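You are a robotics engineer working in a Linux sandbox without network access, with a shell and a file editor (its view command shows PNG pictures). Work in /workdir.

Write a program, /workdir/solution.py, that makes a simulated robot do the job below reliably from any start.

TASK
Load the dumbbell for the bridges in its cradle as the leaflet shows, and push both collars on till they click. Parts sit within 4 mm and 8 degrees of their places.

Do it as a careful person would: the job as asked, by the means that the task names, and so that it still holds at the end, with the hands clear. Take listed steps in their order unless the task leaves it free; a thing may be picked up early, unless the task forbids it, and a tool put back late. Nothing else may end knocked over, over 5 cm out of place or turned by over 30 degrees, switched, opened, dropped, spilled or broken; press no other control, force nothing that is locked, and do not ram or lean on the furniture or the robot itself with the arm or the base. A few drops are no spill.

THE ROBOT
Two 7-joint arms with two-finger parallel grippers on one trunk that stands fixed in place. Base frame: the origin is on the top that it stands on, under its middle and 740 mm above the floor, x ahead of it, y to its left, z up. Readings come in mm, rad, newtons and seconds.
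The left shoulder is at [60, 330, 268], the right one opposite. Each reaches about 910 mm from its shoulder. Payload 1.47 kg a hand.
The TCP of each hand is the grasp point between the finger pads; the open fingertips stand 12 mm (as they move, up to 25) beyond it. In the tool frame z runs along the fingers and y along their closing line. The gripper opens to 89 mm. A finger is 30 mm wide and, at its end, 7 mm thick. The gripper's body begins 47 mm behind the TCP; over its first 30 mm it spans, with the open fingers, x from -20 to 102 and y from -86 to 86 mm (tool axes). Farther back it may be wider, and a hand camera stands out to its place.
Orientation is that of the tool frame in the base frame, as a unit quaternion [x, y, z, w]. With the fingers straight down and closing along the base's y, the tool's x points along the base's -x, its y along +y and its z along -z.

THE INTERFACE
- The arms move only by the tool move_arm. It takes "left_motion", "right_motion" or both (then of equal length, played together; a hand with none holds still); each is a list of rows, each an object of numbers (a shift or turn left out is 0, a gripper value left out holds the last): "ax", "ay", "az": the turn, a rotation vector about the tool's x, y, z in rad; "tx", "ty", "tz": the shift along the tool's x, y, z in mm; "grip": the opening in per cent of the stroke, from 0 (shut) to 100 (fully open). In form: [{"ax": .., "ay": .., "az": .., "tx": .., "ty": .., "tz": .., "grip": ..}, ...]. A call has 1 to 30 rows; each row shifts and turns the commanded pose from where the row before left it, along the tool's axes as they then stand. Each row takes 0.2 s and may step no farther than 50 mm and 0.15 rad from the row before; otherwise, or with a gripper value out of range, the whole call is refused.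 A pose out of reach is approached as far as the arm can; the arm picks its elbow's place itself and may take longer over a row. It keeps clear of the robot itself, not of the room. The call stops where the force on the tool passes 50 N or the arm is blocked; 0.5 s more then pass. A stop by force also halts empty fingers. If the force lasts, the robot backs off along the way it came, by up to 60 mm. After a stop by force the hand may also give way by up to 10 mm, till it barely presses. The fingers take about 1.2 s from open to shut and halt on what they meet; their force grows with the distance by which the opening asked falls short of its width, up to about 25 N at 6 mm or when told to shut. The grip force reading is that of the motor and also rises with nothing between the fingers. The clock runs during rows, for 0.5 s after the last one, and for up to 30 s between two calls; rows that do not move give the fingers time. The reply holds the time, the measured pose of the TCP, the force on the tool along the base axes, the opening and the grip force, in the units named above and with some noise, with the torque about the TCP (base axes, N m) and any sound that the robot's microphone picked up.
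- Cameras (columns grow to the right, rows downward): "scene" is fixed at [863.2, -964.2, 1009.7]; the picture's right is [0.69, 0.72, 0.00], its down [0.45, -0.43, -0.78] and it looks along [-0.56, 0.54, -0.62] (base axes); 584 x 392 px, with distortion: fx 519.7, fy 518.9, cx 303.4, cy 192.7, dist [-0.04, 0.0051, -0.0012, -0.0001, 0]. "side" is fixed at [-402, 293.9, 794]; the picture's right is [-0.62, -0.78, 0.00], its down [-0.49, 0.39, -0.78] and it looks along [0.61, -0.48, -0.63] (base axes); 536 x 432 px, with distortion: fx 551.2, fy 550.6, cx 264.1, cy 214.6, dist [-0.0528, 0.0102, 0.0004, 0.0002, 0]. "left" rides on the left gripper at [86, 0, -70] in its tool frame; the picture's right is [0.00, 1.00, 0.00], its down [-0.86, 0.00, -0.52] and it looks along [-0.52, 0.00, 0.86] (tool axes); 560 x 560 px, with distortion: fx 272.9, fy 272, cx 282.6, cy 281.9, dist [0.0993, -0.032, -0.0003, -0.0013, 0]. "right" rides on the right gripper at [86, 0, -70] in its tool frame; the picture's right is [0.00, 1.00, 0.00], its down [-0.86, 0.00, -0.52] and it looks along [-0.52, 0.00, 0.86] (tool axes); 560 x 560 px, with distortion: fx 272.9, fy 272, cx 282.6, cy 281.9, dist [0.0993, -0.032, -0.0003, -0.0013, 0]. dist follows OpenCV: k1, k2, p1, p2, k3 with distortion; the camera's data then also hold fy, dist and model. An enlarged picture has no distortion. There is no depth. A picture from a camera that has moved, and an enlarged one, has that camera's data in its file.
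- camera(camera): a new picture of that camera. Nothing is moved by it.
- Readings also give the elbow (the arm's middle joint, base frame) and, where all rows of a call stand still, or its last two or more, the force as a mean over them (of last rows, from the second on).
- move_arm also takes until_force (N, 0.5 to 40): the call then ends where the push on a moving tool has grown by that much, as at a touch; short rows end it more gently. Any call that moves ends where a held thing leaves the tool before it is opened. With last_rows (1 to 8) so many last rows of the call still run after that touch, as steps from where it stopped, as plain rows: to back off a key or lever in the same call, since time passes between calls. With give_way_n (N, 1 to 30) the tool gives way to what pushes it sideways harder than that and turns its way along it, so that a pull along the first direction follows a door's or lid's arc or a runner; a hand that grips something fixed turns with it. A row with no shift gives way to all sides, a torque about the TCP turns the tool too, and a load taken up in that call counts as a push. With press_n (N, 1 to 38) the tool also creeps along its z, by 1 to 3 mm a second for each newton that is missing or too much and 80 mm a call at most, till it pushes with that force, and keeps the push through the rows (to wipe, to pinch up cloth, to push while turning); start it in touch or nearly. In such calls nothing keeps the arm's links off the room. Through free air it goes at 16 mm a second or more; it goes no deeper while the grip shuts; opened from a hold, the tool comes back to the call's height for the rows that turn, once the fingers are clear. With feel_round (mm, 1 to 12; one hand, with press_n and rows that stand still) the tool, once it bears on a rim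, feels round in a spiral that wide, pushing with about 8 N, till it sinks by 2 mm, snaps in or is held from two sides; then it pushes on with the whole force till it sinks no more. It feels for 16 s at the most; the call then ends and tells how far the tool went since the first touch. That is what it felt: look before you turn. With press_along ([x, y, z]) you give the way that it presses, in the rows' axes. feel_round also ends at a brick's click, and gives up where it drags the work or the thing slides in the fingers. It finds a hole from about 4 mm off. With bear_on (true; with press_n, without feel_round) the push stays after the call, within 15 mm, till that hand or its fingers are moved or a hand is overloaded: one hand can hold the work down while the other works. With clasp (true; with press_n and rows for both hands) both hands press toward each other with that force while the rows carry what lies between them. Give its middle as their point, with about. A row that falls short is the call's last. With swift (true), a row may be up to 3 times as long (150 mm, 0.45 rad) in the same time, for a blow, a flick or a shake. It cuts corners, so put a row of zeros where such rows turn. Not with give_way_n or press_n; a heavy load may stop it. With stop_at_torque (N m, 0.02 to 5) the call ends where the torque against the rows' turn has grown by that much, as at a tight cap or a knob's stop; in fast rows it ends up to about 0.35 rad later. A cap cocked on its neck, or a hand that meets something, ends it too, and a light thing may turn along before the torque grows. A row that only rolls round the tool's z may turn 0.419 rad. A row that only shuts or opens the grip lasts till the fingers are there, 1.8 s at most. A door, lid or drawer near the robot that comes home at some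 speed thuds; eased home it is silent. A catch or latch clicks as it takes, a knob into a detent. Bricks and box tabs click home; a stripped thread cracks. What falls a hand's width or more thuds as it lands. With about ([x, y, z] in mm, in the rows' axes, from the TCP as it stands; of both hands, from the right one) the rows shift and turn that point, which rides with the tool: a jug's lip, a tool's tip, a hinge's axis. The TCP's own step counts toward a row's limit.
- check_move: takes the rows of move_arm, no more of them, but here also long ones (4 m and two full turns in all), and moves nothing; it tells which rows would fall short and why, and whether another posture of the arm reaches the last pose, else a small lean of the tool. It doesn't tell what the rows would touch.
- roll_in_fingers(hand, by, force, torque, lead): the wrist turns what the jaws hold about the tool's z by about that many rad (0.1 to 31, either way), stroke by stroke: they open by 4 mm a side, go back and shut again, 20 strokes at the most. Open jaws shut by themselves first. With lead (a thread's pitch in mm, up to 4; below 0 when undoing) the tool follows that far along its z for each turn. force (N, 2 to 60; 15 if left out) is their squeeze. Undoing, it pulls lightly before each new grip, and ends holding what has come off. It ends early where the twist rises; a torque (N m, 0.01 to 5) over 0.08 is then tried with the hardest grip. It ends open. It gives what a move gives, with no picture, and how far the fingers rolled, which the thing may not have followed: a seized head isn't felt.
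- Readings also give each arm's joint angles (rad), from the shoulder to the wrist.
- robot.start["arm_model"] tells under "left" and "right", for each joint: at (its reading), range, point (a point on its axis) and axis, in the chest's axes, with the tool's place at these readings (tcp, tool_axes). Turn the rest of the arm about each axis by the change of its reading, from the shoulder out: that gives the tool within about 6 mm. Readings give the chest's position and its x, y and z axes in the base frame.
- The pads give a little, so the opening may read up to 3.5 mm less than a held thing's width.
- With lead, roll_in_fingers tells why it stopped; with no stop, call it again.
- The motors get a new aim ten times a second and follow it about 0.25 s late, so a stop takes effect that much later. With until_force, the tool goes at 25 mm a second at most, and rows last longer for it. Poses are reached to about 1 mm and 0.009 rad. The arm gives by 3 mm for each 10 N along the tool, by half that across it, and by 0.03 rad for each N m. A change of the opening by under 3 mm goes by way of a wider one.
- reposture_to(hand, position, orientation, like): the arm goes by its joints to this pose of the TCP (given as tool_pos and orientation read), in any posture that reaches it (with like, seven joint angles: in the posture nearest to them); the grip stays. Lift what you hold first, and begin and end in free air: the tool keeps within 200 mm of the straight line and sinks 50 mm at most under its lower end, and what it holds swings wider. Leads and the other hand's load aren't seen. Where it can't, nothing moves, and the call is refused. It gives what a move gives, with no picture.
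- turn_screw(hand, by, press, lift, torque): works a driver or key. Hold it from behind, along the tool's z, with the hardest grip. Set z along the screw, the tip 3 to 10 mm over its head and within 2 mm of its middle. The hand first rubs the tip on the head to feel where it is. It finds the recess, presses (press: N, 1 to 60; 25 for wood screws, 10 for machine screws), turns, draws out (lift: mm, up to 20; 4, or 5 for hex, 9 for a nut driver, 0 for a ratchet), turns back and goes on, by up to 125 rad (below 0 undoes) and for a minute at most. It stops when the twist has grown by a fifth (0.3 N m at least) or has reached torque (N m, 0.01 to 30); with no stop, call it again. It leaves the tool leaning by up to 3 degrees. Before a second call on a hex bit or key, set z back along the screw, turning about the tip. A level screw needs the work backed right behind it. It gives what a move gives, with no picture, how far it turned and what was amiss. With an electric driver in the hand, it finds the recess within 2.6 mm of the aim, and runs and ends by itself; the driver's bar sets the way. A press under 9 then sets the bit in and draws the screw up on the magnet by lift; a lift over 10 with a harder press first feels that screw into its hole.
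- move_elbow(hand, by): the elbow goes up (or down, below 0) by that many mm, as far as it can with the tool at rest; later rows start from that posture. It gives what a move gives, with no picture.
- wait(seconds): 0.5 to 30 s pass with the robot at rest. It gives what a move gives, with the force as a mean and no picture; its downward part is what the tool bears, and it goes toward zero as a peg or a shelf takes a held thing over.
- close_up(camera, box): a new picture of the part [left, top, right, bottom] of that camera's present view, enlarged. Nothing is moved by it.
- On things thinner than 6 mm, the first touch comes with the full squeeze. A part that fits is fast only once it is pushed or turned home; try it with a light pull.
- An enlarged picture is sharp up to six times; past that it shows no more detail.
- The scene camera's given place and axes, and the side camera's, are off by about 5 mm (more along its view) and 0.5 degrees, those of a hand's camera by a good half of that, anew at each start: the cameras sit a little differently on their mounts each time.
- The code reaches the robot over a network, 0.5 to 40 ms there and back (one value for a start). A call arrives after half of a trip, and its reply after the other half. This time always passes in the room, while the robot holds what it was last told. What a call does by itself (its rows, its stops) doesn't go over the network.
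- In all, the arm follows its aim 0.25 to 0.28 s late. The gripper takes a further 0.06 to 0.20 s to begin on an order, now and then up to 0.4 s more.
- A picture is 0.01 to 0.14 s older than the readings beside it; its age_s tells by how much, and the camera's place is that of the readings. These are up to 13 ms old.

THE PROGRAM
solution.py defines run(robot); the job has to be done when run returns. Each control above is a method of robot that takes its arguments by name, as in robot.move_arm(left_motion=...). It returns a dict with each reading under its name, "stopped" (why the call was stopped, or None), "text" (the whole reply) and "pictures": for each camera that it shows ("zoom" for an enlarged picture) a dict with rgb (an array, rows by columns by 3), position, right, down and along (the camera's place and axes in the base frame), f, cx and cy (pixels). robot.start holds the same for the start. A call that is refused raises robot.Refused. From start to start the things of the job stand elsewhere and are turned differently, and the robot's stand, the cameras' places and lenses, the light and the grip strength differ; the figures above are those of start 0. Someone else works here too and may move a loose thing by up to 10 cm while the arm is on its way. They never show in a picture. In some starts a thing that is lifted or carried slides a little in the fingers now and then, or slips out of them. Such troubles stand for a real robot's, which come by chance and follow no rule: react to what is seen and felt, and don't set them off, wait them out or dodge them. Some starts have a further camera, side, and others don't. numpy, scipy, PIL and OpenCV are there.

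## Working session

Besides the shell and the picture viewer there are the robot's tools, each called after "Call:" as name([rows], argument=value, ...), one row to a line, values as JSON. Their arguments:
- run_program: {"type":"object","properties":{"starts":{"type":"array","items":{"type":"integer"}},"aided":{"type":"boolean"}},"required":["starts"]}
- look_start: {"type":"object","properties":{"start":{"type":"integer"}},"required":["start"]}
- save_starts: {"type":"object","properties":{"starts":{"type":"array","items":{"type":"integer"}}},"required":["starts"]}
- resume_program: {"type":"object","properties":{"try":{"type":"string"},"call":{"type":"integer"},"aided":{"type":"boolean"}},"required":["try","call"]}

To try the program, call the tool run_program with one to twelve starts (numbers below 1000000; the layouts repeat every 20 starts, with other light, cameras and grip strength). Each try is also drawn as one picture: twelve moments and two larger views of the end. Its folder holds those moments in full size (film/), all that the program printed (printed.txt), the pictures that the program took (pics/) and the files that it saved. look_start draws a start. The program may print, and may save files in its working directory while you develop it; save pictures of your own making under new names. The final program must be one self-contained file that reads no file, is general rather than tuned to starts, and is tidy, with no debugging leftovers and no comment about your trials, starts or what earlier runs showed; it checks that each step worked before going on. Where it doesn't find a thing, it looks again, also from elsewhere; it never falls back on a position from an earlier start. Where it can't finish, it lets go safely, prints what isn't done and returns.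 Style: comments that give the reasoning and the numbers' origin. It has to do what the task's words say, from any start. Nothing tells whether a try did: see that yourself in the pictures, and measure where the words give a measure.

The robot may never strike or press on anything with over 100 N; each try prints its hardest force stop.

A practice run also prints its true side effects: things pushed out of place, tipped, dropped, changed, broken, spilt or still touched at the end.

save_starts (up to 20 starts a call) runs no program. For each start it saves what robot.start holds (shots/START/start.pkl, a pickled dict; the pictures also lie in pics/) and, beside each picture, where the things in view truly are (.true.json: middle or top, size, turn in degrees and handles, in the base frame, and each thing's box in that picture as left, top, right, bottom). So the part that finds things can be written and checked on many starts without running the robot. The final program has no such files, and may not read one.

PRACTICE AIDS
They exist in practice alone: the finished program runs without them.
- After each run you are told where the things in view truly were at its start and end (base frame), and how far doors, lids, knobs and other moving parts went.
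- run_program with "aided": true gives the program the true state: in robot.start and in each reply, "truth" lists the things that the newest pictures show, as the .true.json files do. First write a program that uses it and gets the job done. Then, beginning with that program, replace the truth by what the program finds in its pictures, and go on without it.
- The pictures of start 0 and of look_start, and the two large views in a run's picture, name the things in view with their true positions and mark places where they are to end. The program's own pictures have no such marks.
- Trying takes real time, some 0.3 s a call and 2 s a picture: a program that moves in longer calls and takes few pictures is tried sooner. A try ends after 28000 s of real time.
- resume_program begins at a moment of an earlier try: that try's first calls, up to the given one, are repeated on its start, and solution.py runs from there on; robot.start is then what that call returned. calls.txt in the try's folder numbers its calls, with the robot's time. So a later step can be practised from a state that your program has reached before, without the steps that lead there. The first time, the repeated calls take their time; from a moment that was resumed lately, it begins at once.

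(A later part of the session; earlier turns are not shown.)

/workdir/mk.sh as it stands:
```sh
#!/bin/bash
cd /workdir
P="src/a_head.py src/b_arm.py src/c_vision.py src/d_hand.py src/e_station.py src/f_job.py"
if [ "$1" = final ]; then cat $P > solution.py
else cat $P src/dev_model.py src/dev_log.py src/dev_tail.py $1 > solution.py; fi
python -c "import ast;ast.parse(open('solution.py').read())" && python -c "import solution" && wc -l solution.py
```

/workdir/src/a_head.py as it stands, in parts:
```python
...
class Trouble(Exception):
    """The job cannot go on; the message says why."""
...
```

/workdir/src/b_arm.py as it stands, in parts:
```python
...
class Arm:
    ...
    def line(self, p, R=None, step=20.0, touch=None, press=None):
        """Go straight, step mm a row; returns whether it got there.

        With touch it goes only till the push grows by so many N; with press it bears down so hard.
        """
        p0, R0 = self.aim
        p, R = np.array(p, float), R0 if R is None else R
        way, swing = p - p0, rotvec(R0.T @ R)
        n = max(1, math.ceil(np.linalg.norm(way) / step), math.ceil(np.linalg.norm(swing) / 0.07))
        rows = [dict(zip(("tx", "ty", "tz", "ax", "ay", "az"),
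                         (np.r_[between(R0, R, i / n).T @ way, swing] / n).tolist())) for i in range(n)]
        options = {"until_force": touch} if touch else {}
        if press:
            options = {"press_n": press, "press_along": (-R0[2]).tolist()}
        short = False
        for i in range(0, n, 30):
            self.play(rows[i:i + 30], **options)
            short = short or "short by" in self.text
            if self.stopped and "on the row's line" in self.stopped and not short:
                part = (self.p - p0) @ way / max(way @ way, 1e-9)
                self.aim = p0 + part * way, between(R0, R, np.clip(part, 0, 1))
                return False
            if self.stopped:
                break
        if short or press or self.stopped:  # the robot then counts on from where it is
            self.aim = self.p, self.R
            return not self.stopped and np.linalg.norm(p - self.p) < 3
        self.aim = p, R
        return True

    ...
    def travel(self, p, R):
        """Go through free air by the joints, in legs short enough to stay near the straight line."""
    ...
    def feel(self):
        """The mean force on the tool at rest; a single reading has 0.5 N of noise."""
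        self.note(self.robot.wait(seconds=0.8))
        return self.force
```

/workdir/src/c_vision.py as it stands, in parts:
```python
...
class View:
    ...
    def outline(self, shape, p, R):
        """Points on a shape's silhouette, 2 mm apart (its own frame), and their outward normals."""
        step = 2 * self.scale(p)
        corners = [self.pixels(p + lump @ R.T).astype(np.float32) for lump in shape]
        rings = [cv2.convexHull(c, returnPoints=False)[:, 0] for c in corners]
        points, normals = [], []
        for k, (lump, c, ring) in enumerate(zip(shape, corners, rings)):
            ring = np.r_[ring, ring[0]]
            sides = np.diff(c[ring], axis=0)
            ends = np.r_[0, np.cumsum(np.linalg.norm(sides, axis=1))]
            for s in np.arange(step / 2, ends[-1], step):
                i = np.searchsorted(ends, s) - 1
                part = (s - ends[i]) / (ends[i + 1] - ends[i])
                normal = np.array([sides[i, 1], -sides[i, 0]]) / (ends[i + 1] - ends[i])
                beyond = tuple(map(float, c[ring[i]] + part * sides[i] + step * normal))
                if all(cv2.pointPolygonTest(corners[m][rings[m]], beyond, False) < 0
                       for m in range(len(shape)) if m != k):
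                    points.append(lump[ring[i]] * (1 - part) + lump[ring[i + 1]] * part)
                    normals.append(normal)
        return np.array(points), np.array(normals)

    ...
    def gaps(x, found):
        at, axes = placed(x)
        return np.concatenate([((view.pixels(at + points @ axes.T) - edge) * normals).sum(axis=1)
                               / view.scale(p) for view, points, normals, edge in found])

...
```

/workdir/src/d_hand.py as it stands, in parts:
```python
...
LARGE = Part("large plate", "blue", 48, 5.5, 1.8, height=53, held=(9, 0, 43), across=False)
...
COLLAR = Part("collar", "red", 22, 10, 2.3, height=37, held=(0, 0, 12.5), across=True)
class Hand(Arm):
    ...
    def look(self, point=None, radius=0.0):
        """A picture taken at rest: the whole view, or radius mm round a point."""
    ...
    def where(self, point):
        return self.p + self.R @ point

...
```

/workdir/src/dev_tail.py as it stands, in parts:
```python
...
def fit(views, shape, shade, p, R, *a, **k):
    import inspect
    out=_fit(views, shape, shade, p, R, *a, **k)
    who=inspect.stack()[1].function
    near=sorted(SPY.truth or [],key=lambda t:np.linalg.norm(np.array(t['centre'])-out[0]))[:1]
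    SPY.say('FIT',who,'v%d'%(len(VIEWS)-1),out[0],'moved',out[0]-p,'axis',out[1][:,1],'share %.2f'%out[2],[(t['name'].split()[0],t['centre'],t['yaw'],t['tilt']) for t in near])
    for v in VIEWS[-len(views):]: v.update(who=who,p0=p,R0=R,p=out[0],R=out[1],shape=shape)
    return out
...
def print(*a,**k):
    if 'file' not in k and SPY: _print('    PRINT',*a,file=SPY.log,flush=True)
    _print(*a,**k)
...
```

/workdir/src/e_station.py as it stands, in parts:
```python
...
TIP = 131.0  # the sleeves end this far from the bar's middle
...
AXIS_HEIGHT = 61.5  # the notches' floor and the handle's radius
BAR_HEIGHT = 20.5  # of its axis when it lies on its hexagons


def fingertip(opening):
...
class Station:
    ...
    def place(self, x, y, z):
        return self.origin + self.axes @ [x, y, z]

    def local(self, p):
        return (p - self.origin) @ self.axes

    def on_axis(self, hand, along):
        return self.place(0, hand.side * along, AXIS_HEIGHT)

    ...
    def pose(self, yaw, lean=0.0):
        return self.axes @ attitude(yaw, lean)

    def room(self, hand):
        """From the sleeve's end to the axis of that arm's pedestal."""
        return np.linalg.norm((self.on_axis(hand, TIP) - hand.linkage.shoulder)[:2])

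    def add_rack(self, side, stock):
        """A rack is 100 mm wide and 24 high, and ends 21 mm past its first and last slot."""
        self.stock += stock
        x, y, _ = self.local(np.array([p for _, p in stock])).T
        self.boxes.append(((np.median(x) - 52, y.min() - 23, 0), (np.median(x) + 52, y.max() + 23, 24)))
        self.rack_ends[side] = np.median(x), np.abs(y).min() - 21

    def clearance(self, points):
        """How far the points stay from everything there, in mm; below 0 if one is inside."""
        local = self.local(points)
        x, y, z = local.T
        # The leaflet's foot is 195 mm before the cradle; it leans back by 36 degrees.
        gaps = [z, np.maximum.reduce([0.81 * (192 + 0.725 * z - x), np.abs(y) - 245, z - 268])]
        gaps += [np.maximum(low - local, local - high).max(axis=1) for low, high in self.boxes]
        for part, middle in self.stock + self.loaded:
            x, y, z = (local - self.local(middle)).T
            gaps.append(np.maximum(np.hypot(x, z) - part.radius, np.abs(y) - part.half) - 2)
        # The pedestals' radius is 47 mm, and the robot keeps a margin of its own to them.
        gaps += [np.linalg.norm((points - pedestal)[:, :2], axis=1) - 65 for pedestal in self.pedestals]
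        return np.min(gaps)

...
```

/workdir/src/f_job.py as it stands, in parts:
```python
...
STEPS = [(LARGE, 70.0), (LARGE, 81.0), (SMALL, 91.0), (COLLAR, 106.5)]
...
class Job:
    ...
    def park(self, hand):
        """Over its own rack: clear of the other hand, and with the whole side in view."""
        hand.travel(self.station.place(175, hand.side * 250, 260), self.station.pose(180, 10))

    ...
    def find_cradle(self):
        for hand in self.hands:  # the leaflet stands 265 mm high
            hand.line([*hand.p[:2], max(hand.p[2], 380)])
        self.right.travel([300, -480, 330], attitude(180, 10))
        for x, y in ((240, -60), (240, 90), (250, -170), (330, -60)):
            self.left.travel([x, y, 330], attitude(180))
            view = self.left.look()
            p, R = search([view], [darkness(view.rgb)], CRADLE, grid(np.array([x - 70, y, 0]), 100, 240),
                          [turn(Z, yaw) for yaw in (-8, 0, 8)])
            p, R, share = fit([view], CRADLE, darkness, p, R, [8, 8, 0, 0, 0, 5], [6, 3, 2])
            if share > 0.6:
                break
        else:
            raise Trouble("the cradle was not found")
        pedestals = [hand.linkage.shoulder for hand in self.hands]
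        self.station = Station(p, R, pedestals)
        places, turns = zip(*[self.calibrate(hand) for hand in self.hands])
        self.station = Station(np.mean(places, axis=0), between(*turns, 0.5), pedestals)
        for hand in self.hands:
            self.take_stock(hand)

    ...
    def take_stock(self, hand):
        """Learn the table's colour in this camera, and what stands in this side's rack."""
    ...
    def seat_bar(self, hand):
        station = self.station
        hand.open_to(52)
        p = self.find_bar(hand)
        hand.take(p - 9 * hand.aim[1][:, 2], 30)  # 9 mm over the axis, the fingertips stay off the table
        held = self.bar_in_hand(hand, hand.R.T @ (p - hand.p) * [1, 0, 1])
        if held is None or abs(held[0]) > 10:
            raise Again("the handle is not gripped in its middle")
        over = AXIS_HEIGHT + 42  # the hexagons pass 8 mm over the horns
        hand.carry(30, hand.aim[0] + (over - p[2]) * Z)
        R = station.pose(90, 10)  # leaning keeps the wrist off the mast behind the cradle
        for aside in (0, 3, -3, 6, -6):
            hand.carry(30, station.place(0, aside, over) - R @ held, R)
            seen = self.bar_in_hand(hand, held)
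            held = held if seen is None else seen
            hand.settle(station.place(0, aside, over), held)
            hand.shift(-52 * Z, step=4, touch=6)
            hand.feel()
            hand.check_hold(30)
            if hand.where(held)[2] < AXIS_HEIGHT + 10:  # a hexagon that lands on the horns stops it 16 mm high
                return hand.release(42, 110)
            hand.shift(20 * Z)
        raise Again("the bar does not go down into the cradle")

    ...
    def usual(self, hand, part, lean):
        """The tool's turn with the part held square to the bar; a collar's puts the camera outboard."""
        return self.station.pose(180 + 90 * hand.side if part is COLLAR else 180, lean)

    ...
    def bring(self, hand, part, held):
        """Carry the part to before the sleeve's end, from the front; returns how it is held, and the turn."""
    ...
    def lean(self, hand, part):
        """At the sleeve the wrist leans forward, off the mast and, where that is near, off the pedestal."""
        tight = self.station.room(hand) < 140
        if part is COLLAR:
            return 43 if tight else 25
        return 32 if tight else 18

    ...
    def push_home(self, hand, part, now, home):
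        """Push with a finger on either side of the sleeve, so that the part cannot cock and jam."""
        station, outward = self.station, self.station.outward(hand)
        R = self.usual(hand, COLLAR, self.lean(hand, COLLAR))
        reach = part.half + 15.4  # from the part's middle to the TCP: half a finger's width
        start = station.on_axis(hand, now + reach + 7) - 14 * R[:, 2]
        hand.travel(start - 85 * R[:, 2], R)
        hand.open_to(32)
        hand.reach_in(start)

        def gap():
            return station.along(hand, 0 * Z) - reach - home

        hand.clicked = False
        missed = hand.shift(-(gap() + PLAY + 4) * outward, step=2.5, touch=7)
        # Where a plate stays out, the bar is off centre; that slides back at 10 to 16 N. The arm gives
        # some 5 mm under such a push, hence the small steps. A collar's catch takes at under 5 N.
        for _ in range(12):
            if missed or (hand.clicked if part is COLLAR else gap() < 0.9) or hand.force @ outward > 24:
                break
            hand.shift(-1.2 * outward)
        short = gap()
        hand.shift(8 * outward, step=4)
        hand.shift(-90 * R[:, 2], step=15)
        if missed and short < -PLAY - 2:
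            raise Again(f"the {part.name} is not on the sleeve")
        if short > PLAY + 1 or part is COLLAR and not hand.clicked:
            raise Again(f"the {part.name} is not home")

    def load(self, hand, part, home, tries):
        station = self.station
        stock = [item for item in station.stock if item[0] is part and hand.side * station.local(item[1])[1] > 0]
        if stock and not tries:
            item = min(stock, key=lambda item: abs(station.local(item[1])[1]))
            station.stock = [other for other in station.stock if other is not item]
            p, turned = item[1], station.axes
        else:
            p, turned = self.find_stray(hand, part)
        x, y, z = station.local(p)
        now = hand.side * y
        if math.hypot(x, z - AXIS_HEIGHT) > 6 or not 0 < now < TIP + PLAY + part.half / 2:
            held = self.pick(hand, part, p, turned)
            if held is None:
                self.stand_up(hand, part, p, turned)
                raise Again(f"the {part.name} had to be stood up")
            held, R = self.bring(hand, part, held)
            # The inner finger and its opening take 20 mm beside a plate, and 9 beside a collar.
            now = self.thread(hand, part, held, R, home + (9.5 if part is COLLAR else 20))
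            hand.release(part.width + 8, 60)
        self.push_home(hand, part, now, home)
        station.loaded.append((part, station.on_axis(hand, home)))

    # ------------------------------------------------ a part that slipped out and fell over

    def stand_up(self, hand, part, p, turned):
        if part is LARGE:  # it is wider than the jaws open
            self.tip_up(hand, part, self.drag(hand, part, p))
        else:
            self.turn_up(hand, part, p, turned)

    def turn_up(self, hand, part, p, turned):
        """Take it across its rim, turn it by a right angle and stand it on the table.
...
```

```bash
cd /workdir && grep -ho "heard: [a-z, ]*" runs/0{19,2,3}*/log.txt | sort | uniq -c; grep -h -A3 "BARHELD" runs/019*/log.txt runs/01[5-8]*/log.txt | grep -E "UNTIL" | cut -c1-90 | head -20; python - <<'E'
s=open('src/e_station.py').read()
s=s.replace('''BAR_HEIGHT = 20.5  # of its axis when it lies on its hexagons
''','''BAR_HEIGHT = 20.5  # of its axis when it lies on its hexagons
PEDESTAL = 80.0  # at the bar's height an arm's pedestal is solid this far out (felt; it looks slimmer)
''')
old=s[s.index("        # The pedestals' radius is 47 mm"):s.index("        return np.min(gaps)")]
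new='''        for pedestal in self.pedestals:  # higher up it is a column, 65 mm with the robot's own margin
            gaps.append(np.linalg.norm(points - [*pedestal[:2], AXIS_HEIGHT], axis=1) - PEDESTAL)
            gaps.append(np.linalg.norm((points - pedestal)[:, :2], axis=1) - 65)
'''
s=s.replace(old,new)
old=s[s.index("    def room(self, hand):"):s.index("    def add_rack(")]
new='''    def room(self, hand):
        """The gap between that arm's pedestal and a large plate held just before the sleeve's end."""
        rim = self.on_axis(hand, TIP + 2 * LARGE.half) - LARGE.radius * self.axes[:, 0]
        return np.linalg.norm((rim - hand.linkage.shoulder)[:2]) - PEDESTAL

'''
s=s.replace(old,new)
open('src/e_station.py','w').write(s)

s=open('src/f_job.py').read()
s=s.replace("tight = self.station.room(hand) < 140","tight = self.station.room(hand) < 35")
s=s.replace('''        for hand in self.hands:
            self.take_stock(hand)
''','''        for hand in self.hands:
            if self.station.room(hand) < -10:
                raise Trouble(f"the {hand.name} arm's pedestal leaves no room to put plates on the bar")
            self.take_stock(hand)
''')
s=s.replace('''        hand.clicked = False
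        missed =''','''        missed =''')
s=s.replace('''            held, R = self.bring(hand, part, held)
''','''            held, R = self.bring(hand, part, held)
            hand.clicked = False
''')
s=s.replace('''    # ------------------------------------------------ a part that slipped out and fell over
''','''    def collar_seen(self, hand):
        """How far out its collar sits, seen edge-on from above; None if it isn't made out."""
        station = self.station
        p = station.on_axis(hand, STEPS[-1][1])
        R = self.usual(hand, LARGE, self.lean(hand, LARGE))
        hand.travel(p - 110 * R[:, 2], R)
        seen, _, share = fit([hand.look(p, 50)], COLLAR.shape, COLLAR.shade, p, station.axes,
                             [2, 8, 2, 0, 0, 0], [9, 5, 3, 1.5])
        self.park(hand)
        return hand.side * station.local(seen)[1] if share > 0.4 else None

    # ------------------------------------------------ a part that slipped out and fell over
''')
open('src/f_job.py','w').write(s)
E
sed -n '/------ the whole/,$p' src/f_job.py
```

```text
      6 heard: snap
64 99s move l [125.9, 0.6, 70.5] F [0.4, 0.2, -6.8] M [-0.03, -0.02, 0.01] w 29.7 q [ 1.06
79 116s move l [125.9, -101.0, 71.1] F [0.3, 0.3, -5.7] M [-0.07, -0.05, -0.01] w 29.6 q [
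57 93s move l [127.2, -50.6, 70.7] F [0.1, -0.1, -4.5] M [-0.09, -0.03, -0.02] w 29.6 q [ 
57 91s move l [125.7, -0.1, 70.3] F [0.1, 0.3, -5.8] M [-0.06, -0.02, 0.01] w 29.5 q [ 1.0
108 166s move l [126.9, -50.6, 70.6] F [0.4, -0.5, -6.1] M [0.02, 0.0, 0.01] w 29.6 q [ 1.
57 92s move l [126.5, -101.4, 70.2] F [0.1, 0.3, -4.8] M [-0.06, -0.01, -0.04] w 29.7 q [ 
55 90s move l [126.2, -50.6, 110.9] F [-0.6, 0.5, 0.5] M [0.01, -0.02, 0.05] w 30.4 q [ 1.
    # ------------------------------------------------------------------------- the whole

    def attempt(self, hand, name, action):
        for tries in range(TRIES):
            try:
                action(tries)
            except (Again, self.robot.Refused) as why:
                print(f"{name}: {why}")
                hand.let_go()
            else:
                self.missing.remove(name)
                return self.park(hand)
        raise Trouble(f"{TRIES} attempts at {name} failed")

    def do(self):
        self.find_cradle()
        self.attempt(self.left, "the bar", lambda tries: self.seat_bar(self.left))
        hands = list(self.hands)
        for part, home in STEPS:
            for hand in hands:
                self.attempt(hand, f"the {hand.name} {part.name} at {home:.0f} mm",
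                             lambda tries: self.load(hand, part, home, tries))
            hands.reverse()


def run(robot):
    job = Job(robot)
    try:
        job.do()
        print("The dumbbell is loaded, and both collars clicked.")
    except (Trouble, Again, robot.Refused) as why:
        print(f"Stopped: {why}. Not in place: {', '.join(job.missing)}.")
        for hand in job.hands:
            hand.let_go()
```

```bash
cd /workdir && python - <<'E'
s=open('src/f_job.py').read()
s=s.replace("""            if hand.where(held)[2] < AXIS_HEIGHT + 10:  # a hexagon that lands on the horns stops it 16 mm high
""","""            if hand.where(held)[2] < AXIS_HEIGHT + 5:  # a hexagon on the horns holds its end 16 mm high
""")
s=s.replace('''    # ------------------------------------------------ a part that slipped out and fell over
''','''    def look_over(self):
        """The bar can slide, so it is the distance between the collars that tells whether both hold."""
        home = STEPS[-1][1]
        for _ in range(3):
            seen = [self.collar_seen(hand) for hand in self.hands]
            if None in seen:
                return print("Both collars were felt home, but the last look does not make them out.")
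            if sum(seen) < 2 * home + 6:  # a catch leaves its collar about 1.5 mm of play
                return
            hand = self.hands[np.argmax(seen)]
            hand.clicked = False
            self.push_home(hand, COLLAR, max(seen), home)
            self.park(hand)
        raise Trouble("a collar does not stay home")

    # ------------------------------------------------ a part that slipped out and fell over
''')
s=s.replace("""            hands.reverse()
""","""            hands.reverse()
        self.look_over()
""")
s=s.replace("""        print(f"Stopped: {why}. Not in place: {', '.join(job.missing)}.")""","""        print(f"Stopped: {why}. Not in place: {', '.join(job.missing) or 'a collar'}.")""")
open('src/f_job.py','w').write(s)
s=open('src/c_vision.py').read()
s=s.replace("return np.array(points), np.array(normals)","return np.reshape(points, (-1, 3)), np.reshape(normals, (-1, 2))")
open('src/c_vision.py','w').write(s)
E
./mk.sh; cat > ck.py <<'E'
# python ck.py PREFIX... : verdict from the last truth in each log
import sys,glob,pickle,re,numpy as np
for pre in sys.argv[1:]:
  for d in sorted(glob.glob('runs/%s*'%pre)):
    try: L=open(d+'/log.txt').read()
    except Exception: continue
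    ev=[l.strip()[6:] for l in L.split('\n') if 'PRINT' in l]
    col=[re.sub(r'\s+',' ',l.split('moved')[0].split('[')[1][:-2])+' s'+l.split('share')[1][:5] for l in L.split('\n') if 'FIT collar_seen' in l]
    print(d[5:],len(re.findall('leant',L)),'leant',len(re.findall('REFUSED',L)),'refused',len(re.findall('short by',L)),'short',col,ev[-1] if ev else '')
E
```

```text
1222 solution.py
```

Call:
run_program(starts=[200,202,203,205,206,207,208,209,210,211,212,213], aided=true)

```text
start 200: the program ran to its end; ended at 565 s after 359 calls; force stops 0; side effects: none; picture: runs/033_start200/film.png
truly, at the start (base frame, mm): dumbbell bar middle [228.0, -86.0, 20.0], turned 168.0 degrees; large weight plate middle [248.0, 86.0, 53.0], turned 180.0 degrees; large weight plate middle [248.0, 132.0, 53.0], turned 180.0 degrees; small weight plate middle [247.0, 178.0, 43.0], turned 180.0 degrees; large weight plate middle [247.0, -286.0, 53.0], turned 180.0 degrees; large weight plate middle [247.0, -332.0, 53.0], turned 180.0 degrees; small weight plate middle [243.0, -378.0, 43.0], turned 0.0 degrees; lock collar middle [243.0, 224.0, 37.0], turned 180.0 degrees; lock collar middle [243.0, -424.0, 37.0], turned 0.0 degrees; leaflet middle [419.0, -132.0, 133.0], turned -89.0 degrees; leaflet middle [671.0, -100.0, 133.0], turned 90.0 degrees
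truly, at the end (base frame, mm): dumbbell bar middle [125.0, -100.0, 62.0], turned 180.0 degrees; large weight plate middle [125.0, -29.0, 60.0], turned 180.0 degrees; large weight plate middle [124.0, -18.0, 60.0], turned 180.0 degrees; small weight plate middle [125.0, -8.0, 60.0], turned 180.0 degrees; large weight plate middle [124.0, -171.0, 61.0], turned -180.0 degrees; large weight plate middle [124.0, -182.0, 61.0], turned -180.0 degrees; small weight plate middle [125.0, -192.0, 61.0], turned -180.0 degrees; lock collar middle [125.0, 8.0, 62.0], turned 0.0 degrees; lock collar middle [124.0, -208.0, 62.0], turned 180.0 degrees; leaflet middle [419.0, -132.0, 133.0], turned -89.0 degrees
The dumbbell is loaded, and both collars clicked.
calls 359 maxW 377

start 202: the program ran to its end; ended at 566 s after 367 calls; force stops 0; side effects: none; picture: runs/033_start202/film.png
truly, at the start (base frame, mm): dumbbell bar middle [241.0, -37.0, 20.0], turned -168.0 degrees; large weight plate middle [248.0, 136.0, 53.0], turned 180.0 degrees; large weight plate middle [248.0, 182.0, 53.0], turned 180.0 degrees; small weight plate middle [247.0, 228.0, 43.0], turned 180.0 degrees; large weight plate middle [247.0, -236.0, 53.0], turned 180.0 degrees; large weight plate middle [247.0, -282.0, 53.0], turned 180.0 degrees; small weight plate middle [243.0, -328.0, 43.0], turned 0.0 degrees; lock collar middle [243.0, 274.0, 37.0], turned 180.0 degrees; lock collar middle [243.0, -374.0, 37.0], turned 0.0 degrees; leaflet middle [416.0, -50.0, 133.0], turned -90.0 degrees; leaflet middle [671.0, -50.0, 133.0], turned 90.0 degrees
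truly, at the end (base frame, mm): dumbbell bar middle [124.0, -48.0, 62.0], turned -180.0 degrees; large weight plate middle [124.0, 22.0, 60.0], turned -180.0 degrees; large weight plate middle [124.0, 33.0, 60.0], turned -180.0 degrees; small weight plate middle [124.0, 43.0, 60.0], turned -180.0 degrees; large weight plate middle [124.0, -119.0, 60.0], turned -180.0 degrees; large weight plate middle [124.0, -130.0, 60.0], turned -180.0 degrees; small weight plate middle [124.0, -140.0, 61.0], turned -180.0 degrees; lock collar middle [124.0, 59.0, 62.0], turned 0.0 degrees; lock collar middle [124.0, -156.0, 62.0], turned -180.0 degrees; leaflet middle [416.0, -50.0, 133.0], turned -90.0 degrees
The dumbbell is loaded, and both collars clicked.
calls 367 maxW 369

start 203: the program ran to its end; ended at 62 s after 43 calls; force stops 0; side effects: none; picture: runs/033_start203/film.png
truly, at the start (base frame, mm): dumbbell bar middle [248.0, -156.0, 20.0], turned -164.0 degrees; large weight plate middle [248.0, 36.0, 53.0], turned 180.0 degrees; large weight plate middle [248.0, 82.0, 53.0], turned -180.0 degrees; small weight plate middle [247.0, 128.0, 43.0], turned 180.0 degrees; large weight plate middle [248.0, -336.0, 53.0], turned 180.0 degrees; large weight plate middle [248.0, -382.0, 53.0], turned 180.0 degrees; small weight plate middle [243.0, -428.0, 43.0], turned 0.0 degrees; lock collar middle [243.0, 174.0, 37.0], turned 180.0 degrees; lock collar middle [243.0, -474.0, 37.0], turned 0.0 degrees; leaflet middle [416.0, -150.0, 133.0], turned -90.0 degrees; leaflet middle [671.0, -150.0, 133.0], turned 90.0 degrees
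truly, at the end (base frame, mm): dumbbell bar middle [248.0, -156.0, 20.0], turned -164.0 degrees; large weight plate middle [248.0, 36.0, 53.0], turned 180.0 degrees; large weight plate middle [248.0, 82.0, 53.0], turned -180.0 degrees; small weight plate middle [247.0, 128.0, 43.0], turned 180.0 degrees; large weight plate middle [248.0, -336.0, 53.0], turned 180.0 degrees; large weight plate middle [248.0, -382.0, 53.0], turned 180.0 degrees; small weight plate middle [243.0, -428.0, 43.0], turned 0.0 degrees; lock collar middle [243.0, 174.0, 37.0], turned 180.0 degrees; lock collar middle [243.0, -474.0, 37.0], turned 0.0 degrees; leaflet middle [416.0, -150.0, 133.0], turned -90.0 degrees
Stopped: the right arm's pedestal leaves no room to put plates on the bar. Not in place: the bar, the left large plate at 70 mm, the right large plate at 70 mm, the left large plate at 81 mm, the right large plate at 81 mm, the left small plate at 91 mm, the right small plate at 91 mm, the left collar at 106 mm, the right collar at 106 mm.
calls 43 maxW 366

start 205: the program ran to its end; ended at 592 s after 380 calls; force stops 0; side effects: none; picture: runs/033_start205/film.png
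truly, at the start (base frame, mm): dumbbell bar middle [221.0, -78.0, 20.0], turned -173.0 degrees; large weight plate middle [248.0, 136.0, 53.0], turned 180.0 degrees; large weight plate middle [248.0, 182.0, 53.0], turned -180.0 degrees; small weight plate middle [247.0, 228.0, 43.0], turned 180.0 degrees; large weight plate middle [248.0, -236.0, 53.0], turned 180.0 degrees; large weight plate middle [248.0, -282.0, 53.0], turned 180.0 degrees; small weight plate middle [243.0, -328.0, 43.0], turned 0.0 degrees; lock collar middle [243.0, 274.0, 37.0], turned 180.0 degrees; lock collar middle [243.0, -374.0, 37.0], turned 0.0 degrees; leaflet middle [416.0, -50.0, 133.0], turned -90.0 degrees; leaflet middle [671.0, -50.0, 133.0], turned 90.0 degrees
truly, at the end (base frame, mm): dumbbell bar middle [125.0, -52.0, 62.0], turned 180.0 degrees; large weight plate middle [125.0, 19.0, 60.0], turned 180.0 degrees; large weight plate middle [125.0, 30.0, 60.0], turned 180.0 degrees; small weight plate middle [125.0, 40.0, 60.0], turned 180.0 degrees; large weight plate middle [125.0, -123.0, 60.0], turned 180.0 degrees; large weight plate middle [125.0, -134.0, 60.0], turned 180.0 degrees; small weight plate middle [125.0, -144.0, 61.0], turned 180.0 degrees; lock collar middle [125.0, 56.0, 62.0], turned 0.0 degrees; lock collar middle [125.0, -160.0, 62.0], turned 180.0 degrees; leaflet middle [416.0, -50.0, 133.0], turned -90.0 degrees
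The dumbbell is loaded, and both collars clicked.
calls 380 maxW 370

start 206: the program ran to its end; ended at 583 s after 383 calls; force stops 0; side effects: none; picture: runs/033_start206/film.png
truly, at the start (base frame, mm): dumbbell bar middle [252.0, -77.0, 20.0], turned -180.0 degrees; large weight plate middle [248.0, 136.0, 53.0], turned 180.0 degrees; large weight plate middle [248.0, 182.0, 53.0], turned 180.0 degrees; small weight plate middle [247.0, 228.0, 43.0], turned 180.0 degrees; large weight plate middle [247.0, -236.0, 53.0], turned 180.0 degrees; large weight plate middle [247.0, -282.0, 53.0], turned 180.0 degrees; small weight plate middle [243.0, -328.0, 43.0], turned 0.0 degrees; lock collar middle [243.0, 274.0, 37.0], turned 180.0 degrees; lock collar middle [243.0, -374.0, 37.0], turned 0.0 degrees; leaflet middle [416.0, -50.0, 133.0], turned -90.0 degrees; leaflet middle [671.0, -50.0, 133.0], turned 90.0 degrees
truly, at the end (base frame, mm): dumbbell bar middle [125.0, -50.0, 62.0], turned -180.0 degrees; large weight plate middle [125.0, 21.0, 60.0], turned 180.0 degrees; large weight plate middle [124.0, 32.0, 60.0], turned 180.0 degrees; small weight plate middle [124.0, 42.0, 60.0], turned 179.0 degrees; large weight plate middle [125.0, -121.0, 60.0], turned -180.0 degrees; large weight plate middle [125.0, -132.0, 60.0], turned -180.0 degrees; small weight plate middle [125.0, -142.0, 61.0], turned -179.0 degrees; lock collar middle [125.0, 58.0, 62.0], turned 0.0 degrees; lock collar middle [125.0, -158.0, 62.0], turned -180.0 degrees; leaflet middle [416.0, -50.0, 133.0], turned -90.0 degrees
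The dumbbell is loaded, and both collars clicked.
calls 383 maxW 369

start 207: the program ran to its end; ended at 601 s after 374 calls; force stops 0; side effects: none; picture: runs/033_start207/film.png
truly, at the start (base frame, mm): dumbbell bar middle [229.0, -65.0, 20.0], turned -178.0 degrees; large weight plate middle [248.0, 136.0, 53.0], turned 180.0 degrees; large weight plate middle [248.0, 182.0, 53.0], turned 180.0 degrees; small weight plate middle [247.0, 228.0, 43.0], turned 180.0 degrees; large weight plate middle [247.0, -236.0, 53.0], turned 180.0 degrees; large weight plate middle [247.0, -282.0, 53.0], turned 180.0 degrees; small weight plate middle [243.0, -328.0, 43.0], turned 0.0 degrees; lock collar middle [243.0, 274.0, 37.0], turned 180.0 degrees; lock collar middle [243.0, -374.0, 37.0], turned 0.0 degrees; leaflet middle [415.0, -67.0, 133.0], turned -89.0 degrees; leaflet middle [671.0, -50.0, 133.0], turned 90.0 degrees
truly, at the end (base frame, mm): dumbbell bar middle [125.0, -48.0, 62.0], turned 180.0 degrees; large weight plate middle [125.0, 22.0, 60.0], turned 180.0 degrees; large weight plate middle [124.0, 33.0, 61.0], turned 180.0 degrees; small weight plate middle [125.0, 43.0, 60.0], turned 180.0 degrees; large weight plate middle [124.0, -119.0, 60.0], turned 180.0 degrees; large weight plate middle [124.0, -130.0, 60.0], turned 180.0 degrees; small weight plate middle [124.0, -140.0, 61.0], turned 180.0 degrees; lock collar middle [125.0, 59.0, 62.0], turned 0.0 degrees; lock collar middle [124.0, -156.0, 62.0], turned 180.0 degrees; leaflet middle [415.0, -67.0, 133.0], turned -89.0 degrees
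the right large plate at 70 mm: it slipped out of the fingers
The dumbbell is loaded, and both collars clicked.
calls 374 maxW 368

start 208: the program ran to its end; ended at 572 s after 367 calls; force stops 0; side effects: none; picture: runs/033_start208/film.png
truly, at the start (base frame, mm): dumbbell bar middle [268.0, -14.0, 20.0], turned -176.0 degrees; large weight plate middle [248.0, 186.0, 53.0], turned 180.0 degrees; large weight plate middle [248.0, 232.0, 53.0], turned 180.0 degrees; small weight plate middle [247.0, 278.0, 43.0], turned 180.0 degrees; large weight plate middle [248.0, -186.0, 53.0], turned 180.0 degrees; large weight plate middle [247.0, -232.0, 53.0], turned 180.0 degrees; small weight plate middle [243.0, -278.0, 43.0], turned 0.0 degrees; lock collar middle [243.0, 324.0, 37.0], turned 180.0 degrees; lock collar middle [243.0, -324.0, 37.0], turned 0.0 degrees; leaflet middle [416.0, 18.0, 133.0], turned -91.0 degrees; leaflet middle [671.0, 0.0, 133.0], turned 90.0 degrees
truly, at the end (base frame, mm): dumbbell bar middle [125.0, 0.0, 62.0], turned -180.0 degrees; large weight plate middle [125.0, 71.0, 60.0], turned -180.0 degrees; large weight plate middle [125.0, 82.0, 60.0], turned -180.0 degrees; small weight plate middle [125.0, 92.0, 60.0], turned -180.0 degrees; large weight plate middle [125.0, -70.0, 60.0], turned -180.0 degrees; large weight plate middle [125.0, -81.0, 60.0], turned -180.0 degrees; small weight plate middle [125.0, -91.0, 61.0], turned -180.0 degrees; lock collar middle [125.0, 108.0, 62.0], turned 0.0 degrees; lock collar middle [125.0, -108.0, 62.0], turned -180.0 degrees; leaflet middle [416.0, 18.0, 133.0], turned -91.0 degrees
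the bar: the fingers did not close on it
The dumbbell is loaded, and both collars clicked.
calls 367 maxW 393

start 209: the program ran to its end; ended at 570 s after 371 calls; force stops 0; side effects: none; picture: runs/033_start209/film.png
truly, at the start (base frame, mm): dumbbell bar middle [236.0, -44.0, 20.0], turned 176.0 degrees; large weight plate middle [248.0, 136.0, 53.0], turned 180.0 degrees; large weight plate middle [248.0, 182.0, 53.0], turned -180.0 degrees; small weight plate middle [247.0, 228.0, 43.0], turned 180.0 degrees; large weight plate middle [248.0, -236.0, 53.0], turned 180.0 degrees; large weight plate middle [248.0, -282.0, 53.0], turned 180.0 degrees; small weight plate middle [243.0, -328.0, 43.0], turned 0.0 degrees; lock collar middle [243.0, 274.0, 37.0], turned 180.0 degrees; lock collar middle [243.0, -374.0, 37.0], turned 0.0 degrees; leaflet middle [413.0, -34.0, 133.0], turned -91.0 degrees; leaflet middle [671.0, -50.0, 133.0], turned 90.0 degrees
truly, at the end (base frame, mm): dumbbell bar middle [124.0, -48.0, 62.0], turned 180.0 degrees; large weight plate middle [124.0, 22.0, 60.0], turned 180.0 degrees; large weight plate middle [124.0, 33.0, 60.0], turned 180.0 degrees; small weight plate middle [124.0, 43.0, 60.0], turned 180.0 degrees; large weight plate middle [124.0, -119.0, 60.0], turned -180.0 degrees; large weight plate middle [124.0, -130.0, 60.0], turned -180.0 degrees; small weight plate middle [124.0, -140.0, 61.0], turned 180.0 degrees; lock collar middle [124.0, 59.0, 62.0], turned 0.0 degrees; lock collar middle [124.0, -156.0, 62.0], turned 180.0 degrees; leaflet middle [413.0, -34.0, 133.0], turned -91.0 degrees
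The dumbbell is loaded, and both collars clicked.
calls 371 maxW 369

start 210: the program ran to its end; ended at 590 s after 393 calls; force stops 0; side effects: none; picture: runs/033_start210/film.png
truly, at the start (base frame, mm): dumbbell bar middle [256.0, -48.0, 20.0], turned -178.0 degrees; large weight plate middle [248.0, 136.0, 53.0], turned 180.0 degrees; large weight plate middle [248.0, 182.0, 53.0], turned -180.0 degrees; small weight plate middle [247.0, 228.0, 43.0], turned 180.0 degrees; large weight plate middle [248.0, -236.0, 53.0], turned 180.0 degrees; large weight plate middle [248.0, -282.0, 53.0], turned 180.0 degrees; small weight plate middle [243.0, -328.0, 43.0], turned 0.0 degrees; lock collar middle [243.0, 274.0, 37.0], turned 180.0 degrees; lock collar middle [243.0, -374.0, 37.0], turned 0.0 degrees; leaflet middle [419.0, -69.0, 133.0], turned -90.0 degrees; leaflet middle [671.0, -50.0, 133.0], turned 90.0 degrees
truly, at the end (base frame, mm): dumbbell bar middle [124.0, -49.0, 62.0], turned -180.0 degrees; large weight plate middle [124.0, 22.0, 60.0], turned 180.0 degrees; large weight plate middle [124.0, 33.0, 60.0], turned 180.0 degrees; small weight plate middle [124.0, 43.0, 60.0], turned 180.0 degrees; large weight plate middle [124.0, -119.0, 60.0], turned -180.0 degrees; large weight plate middle [124.0, -130.0, 60.0], turned -180.0 degrees; small weight plate middle [124.0, -140.0, 61.0], turned -180.0 degrees; lock collar middle [124.0, 59.0, 62.0], turned 0.0 degrees; lock collar middle [124.0, -156.0, 62.0], turned -180.0 degrees; leaflet middle [419.0, -69.0, 133.0], turned -90.0 degrees
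The dumbbell is loaded, and both collars clicked.
calls 393 maxW 368

start 211: the program ran to its end; ended at 551 s after 350 calls; force stops 0; side effects: none; picture: runs/033_start211/film.png
truly, at the start (base frame, mm): dumbbell bar middle [234.0, 34.0, 20.0], turned -164.0 degrees; large weight plate middle [248.0, 186.0, 53.0], turned 180.0 degrees; large weight plate middle [248.0, 232.0, 53.0], turned 180.0 degrees; small weight plate middle [247.0, 278.0, 43.0], turned 180.0 degrees; large weight plate middle [248.0, -186.0, 53.0], turned 180.0 degrees; large weight plate middle [247.0, -232.0, 53.0], turned 180.0 degrees; small weight plate middle [243.0, -278.0, 43.0], turned 0.0 degrees; lock collar middle [243.0, 324.0, 37.0], turned 180.0 degrees; lock collar middle [243.0, -324.0, 37.0], turned 0.0 degrees; leaflet middle [416.0, 0.0, 133.0], turned -90.0 degrees; leaflet middle [671.0, 0.0, 133.0], turned 90.0 degrees; handle post middle [825.0, -338.0, 49.0], turned 90.0 degrees
truly, at the end (base frame, mm): dumbbell bar middle [124.0, 0.0, 62.0], turned 180.0 degrees; large weight plate middle [124.0, 71.0, 60.0], turned 180.0 degrees; large weight plate middle [124.0, 82.0, 60.0], turned 180.0 degrees; small weight plate middle [124.0, 92.0, 60.0], turned 180.0 degrees; large weight plate middle [124.0, -70.0, 60.0], turned 180.0 degrees; large weight plate middle [124.0, -81.0, 60.0], turned 180.0 degrees; small weight plate middle [124.0, -91.0, 61.0], turned 180.0 degrees; lock collar middle [124.0, 108.0, 62.0], turned 0.0 degrees; lock collar middle [124.0, -107.0, 62.0], turned 180.0 degrees; leaflet middle [416.0, 0.0, 133.0], turned -90.0 degrees
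The dumbbell is loaded, and both collars clicked.
calls 350 maxW 389

start 212: the program ran to its end; ended at 561 s after 350 calls; force stops 0; side effects: none; picture: runs/033_start212/film.png
truly, at the start (base frame, mm): dumbbell bar middle [264.0, -43.0, 20.0], turned 172.0 degrees; large weight plate middle [248.0, 136.0, 53.0], turned 180.0 degrees; large weight plate middle [248.0, 182.0, 53.0], turned 180.0 degrees; small weight plate middle [247.0, 228.0, 43.0], turned 180.0 degrees; large weight plate middle [247.0, -236.0, 53.0], turned 180.0 degrees; large weight plate middle [247.0, -282.0, 53.0], turned 180.0 degrees; small weight plate middle [243.0, -328.0, 43.0], turned 0.0 degrees; lock collar middle [243.0, 274.0, 37.0], turned 180.0 degrees; lock collar middle [243.0, -374.0, 37.0], turned 0.0 degrees; leaflet middle [416.0, -50.0, 133.0], turned -90.0 degrees
truly, at the end (base frame, mm): dumbbell bar middle [124.0, -50.0, 62.0], turned 180.0 degrees; large weight plate middle [125.0, 21.0, 60.0], turned 180.0 degrees; large weight plate middle [124.0, 32.0, 60.0], turned 180.0 degrees; small weight plate middle [125.0, 42.0, 60.0], turned 180.0 degrees; large weight plate middle [124.0, -120.0, 60.0], turned 180.0 degrees; large weight plate middle [124.0, -131.0, 60.0], turned 180.0 degrees; small weight plate middle [124.0, -141.0, 61.0], turned 180.0 degrees; lock collar middle [125.0, 58.0, 62.0], turned 0.0 degrees; lock collar middle [124.0, -157.0, 62.0], turned 180.0 degrees; leaflet middle [416.0, -50.0, 133.0], turned -90.0 degrees
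The dumbbell is loaded, and both collars clicked.
calls 350 maxW 368

start 213: the program ran to its end; ended at 575 s after 373 calls; force stops 0; side effects: none; picture: runs/033_start213/film.png
truly, at the start (base frame, mm): dumbbell bar middle [227.0, -24.0, 20.0], turned -180.0 degrees; large weight plate middle [248.0, 136.0, 53.0], turned 180.0 degrees; large weight plate middle [248.0, 182.0, 53.0], turned 180.0 degrees; small weight plate middle [247.0, 228.0, 43.0], turned 180.0 degrees; large weight plate middle [247.0, -236.0, 53.0], turned 180.0 degrees; large weight plate middle [247.0, -282.0, 53.0], turned 180.0 degrees; small weight plate middle [243.0, -328.0, 43.0], turned 0.0 degrees; lock collar middle [243.0, 274.0, 37.0], turned 180.0 degrees; lock collar middle [243.0, -374.0, 37.0], turned 0.0 degrees; leaflet middle [414.0, -35.0, 133.0], turned -91.0 degrees; leaflet middle [671.0, -50.0, 133.0], turned 90.0 degrees
truly, at the end (base frame, mm): dumbbell bar middle [124.0, -50.0, 62.0], turned 180.0 degrees; large weight plate middle [124.0, 21.0, 60.0], turned 180.0 degrees; large weight plate middle [124.0, 32.0, 60.0], turned 180.0 degrees; small weight plate middle [124.0, 42.0, 60.0], turned 180.0 degrees; large weight plate middle [124.0, -120.0, 60.0], turned -180.0 degrees; large weight plate middle [124.0, -131.0, 60.0], turned -180.0 degrees; small weight plate middle [124.0, -141.0, 61.0], turned -180.0 degrees; lock collar middle [124.0, 58.0, 62.0], turned 0.0 degrees; lock collar middle [124.0, -157.0, 62.0], turned 180.0 degrees; leaflet middle [414.0, -35.0, 133.0], turned -91.0 degrees
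The dumbbell is loaded, and both collars clicked.
calls 373 maxW 371
```

```bash
cd /workdir; python ck.py 033
```

```text
033_start200 0 leant 0 refused 0 short ['124.89 7.29 61.35 s 1.00', ' 124.73 -207.96 61.14 s 0.98'] calls 359 maxW 377
033_start202 0 leant 0 refused 0 short ['124.35 60.14 61.3  s 1.00', ' 123.81 -155.71 61.24 s 1.00'] calls 367 maxW 369
033_start203 0 leant 0 refused 0 short [] calls 43 maxW 366
033_start205 0 leant 0 refused 0 short ['125.2 56.13 61.18 s 1.00', ' 124.41 -159.53 60.81 s 1.00'] calls 380 maxW 370
033_start206 0 leant 0 refused 0 short ['123.92 57.57 61.23 s 1.00', ' 123.69 -158.52 61.18 s 1.00'] calls 383 maxW 369
033_start207 0 leant 0 refused 0 short ['124.91 59.83 61.19 s 1.00', ' 124.46 -156.01 61.21 s 1.00'] calls 374 maxW 368
033_start208 0 leant 0 refused 0 short ['124.87 107.83 60.89 s 1.00', ' 125.58 -107.79 61.01 s 1.00'] calls 367 maxW 393
033_start209 0 leant 0 refused 0 short ['124.12 60.15 61.23 s 1.00', ' 123.49 -156. 61.25 s 1.00'] calls 371 maxW 369
033_start210 0 leant 0 refused 0 short ['123.92 58.95 61.12 s 1.00', ' 124.58 -156.15 61.19 s 1.00'] calls 393 maxW 368
033_start211 0 leant 0 refused 0 short ['124.18 107.92 61.05 s 1.00', ' 124.17 -108.13 60.96 s 1.00'] calls 350 maxW 389
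033_start212 0 leant 0 refused 0 short ['124.74 58.22 61.37 s 1.00', ' 124.61 -157.15 60.95 s 1.00'] calls 350 maxW 368
033_start213 0 leant 0 refused 0 short ['124.37 58.28 61.14 s 1.00', ' 125.06 -157.29 60.97 s 1.00'] calls 373 maxW 371
```

```bash
cd /workdir; cat > tmp/b1.py <<'E'
def body(job,spy):
    st=job.station; h=job.left
    from PIL import Image
    def snap(name,box=None):
        h.feel(); p=spy.close_up(camera=h.name,box=box or [0,0,560,560])['pictures']['zoom']; Image.fromarray(p['rgb']).save(name+'.png')
    h.travel(st.place(130,0,300),st.pose(180,-38)); snap('leaf',[60,0,500,440])
    h.travel(st.place(130,-100,260),st.pose(180,-38)); snap('leafr',[130,20,430,320])
    h.travel(st.place(130,100,260),st.pose(180,-38)); snap('leafl',[130,20,430,320])
    h.travel(st.place(90,0,230),st.pose(180,15)); snap('bell',[110,130,450,470])
E
python res.py 033_start212 tmp/b1.py; tail -2 runs/033_start212/calls.txt
```

```text
1250 solution.py
[124.9340255449654, -49.92548621088699, 0.0]
349 560.2 s reposture_to
350 561.3 s reposture_to
```

Call:
resume_program(try="033_start212", call=350)

```text
start 212: the program ran to its end; ended at 584 s after 20 calls; force stops 0; side effects: none; picture: runs/034_start212/film.png
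truly, at the start (base frame, mm): dumbbell bar middle [264.0, -43.0, 20.0], turned 172.0 degrees; large weight plate middle [248.0, 136.0, 53.0], turned 180.0 degrees; large weight plate middle [248.0, 182.0, 53.0], turned 180.0 degrees; small weight plate middle [247.0, 228.0, 43.0], turned 180.0 degrees; large weight plate middle [247.0, -236.0, 53.0], turned 180.0 degrees; large weight plate middle [247.0, -282.0, 53.0], turned 180.0 degrees; small weight plate middle [243.0, -328.0, 43.0], turned 0.0 degrees; lock collar middle [243.0, 274.0, 37.0], turned 180.0 degrees; lock collar middle [243.0, -374.0, 37.0], turned 0.0 degrees; leaflet middle [416.0, -50.0, 133.0], turned -90.0 degrees
truly, at the end (base frame, mm): dumbbell bar middle [124.0, -50.0, 62.0], turned 180.0 degrees; large weight plate middle [125.0, 21.0, 60.0], turned 180.0 degrees; large weight plate middle [124.0, 32.0, 60.0], turned 180.0 degrees; small weight plate middle [125.0, 42.0, 60.0], turned 180.0 degrees; large weight plate middle [124.0, -120.0, 60.0], turned 180.0 degrees; large weight plate middle [124.0, -131.0, 60.0], turned 180.0 degrees; small weight plate middle [124.0, -141.0, 61.0], turned 180.0 degrees; lock collar middle [125.0, 58.0, 62.0], turned 0.0 degrees; lock collar middle [124.0, -157.0, 62.0], turned 180.0 degrees; leaflet middle [416.0, -50.0, 133.0], turned -90.0 degrees
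calls 17 maxW 371
```

```bash
cd /workdir && python - <<'E'
from PIL import Image
ims=[Image.open('runs/034_start212/%s.png'%n).resize((640,640)) for n in ('leafl','leafr','leaf','bell')]
m=Image.new('RGB',(1280,1280))
for i,im in enumerate(ims): m.paste(im,(i%2*640,i//2*640))
m.save('tmp/a.png')
E
```

```text
(no output)
```

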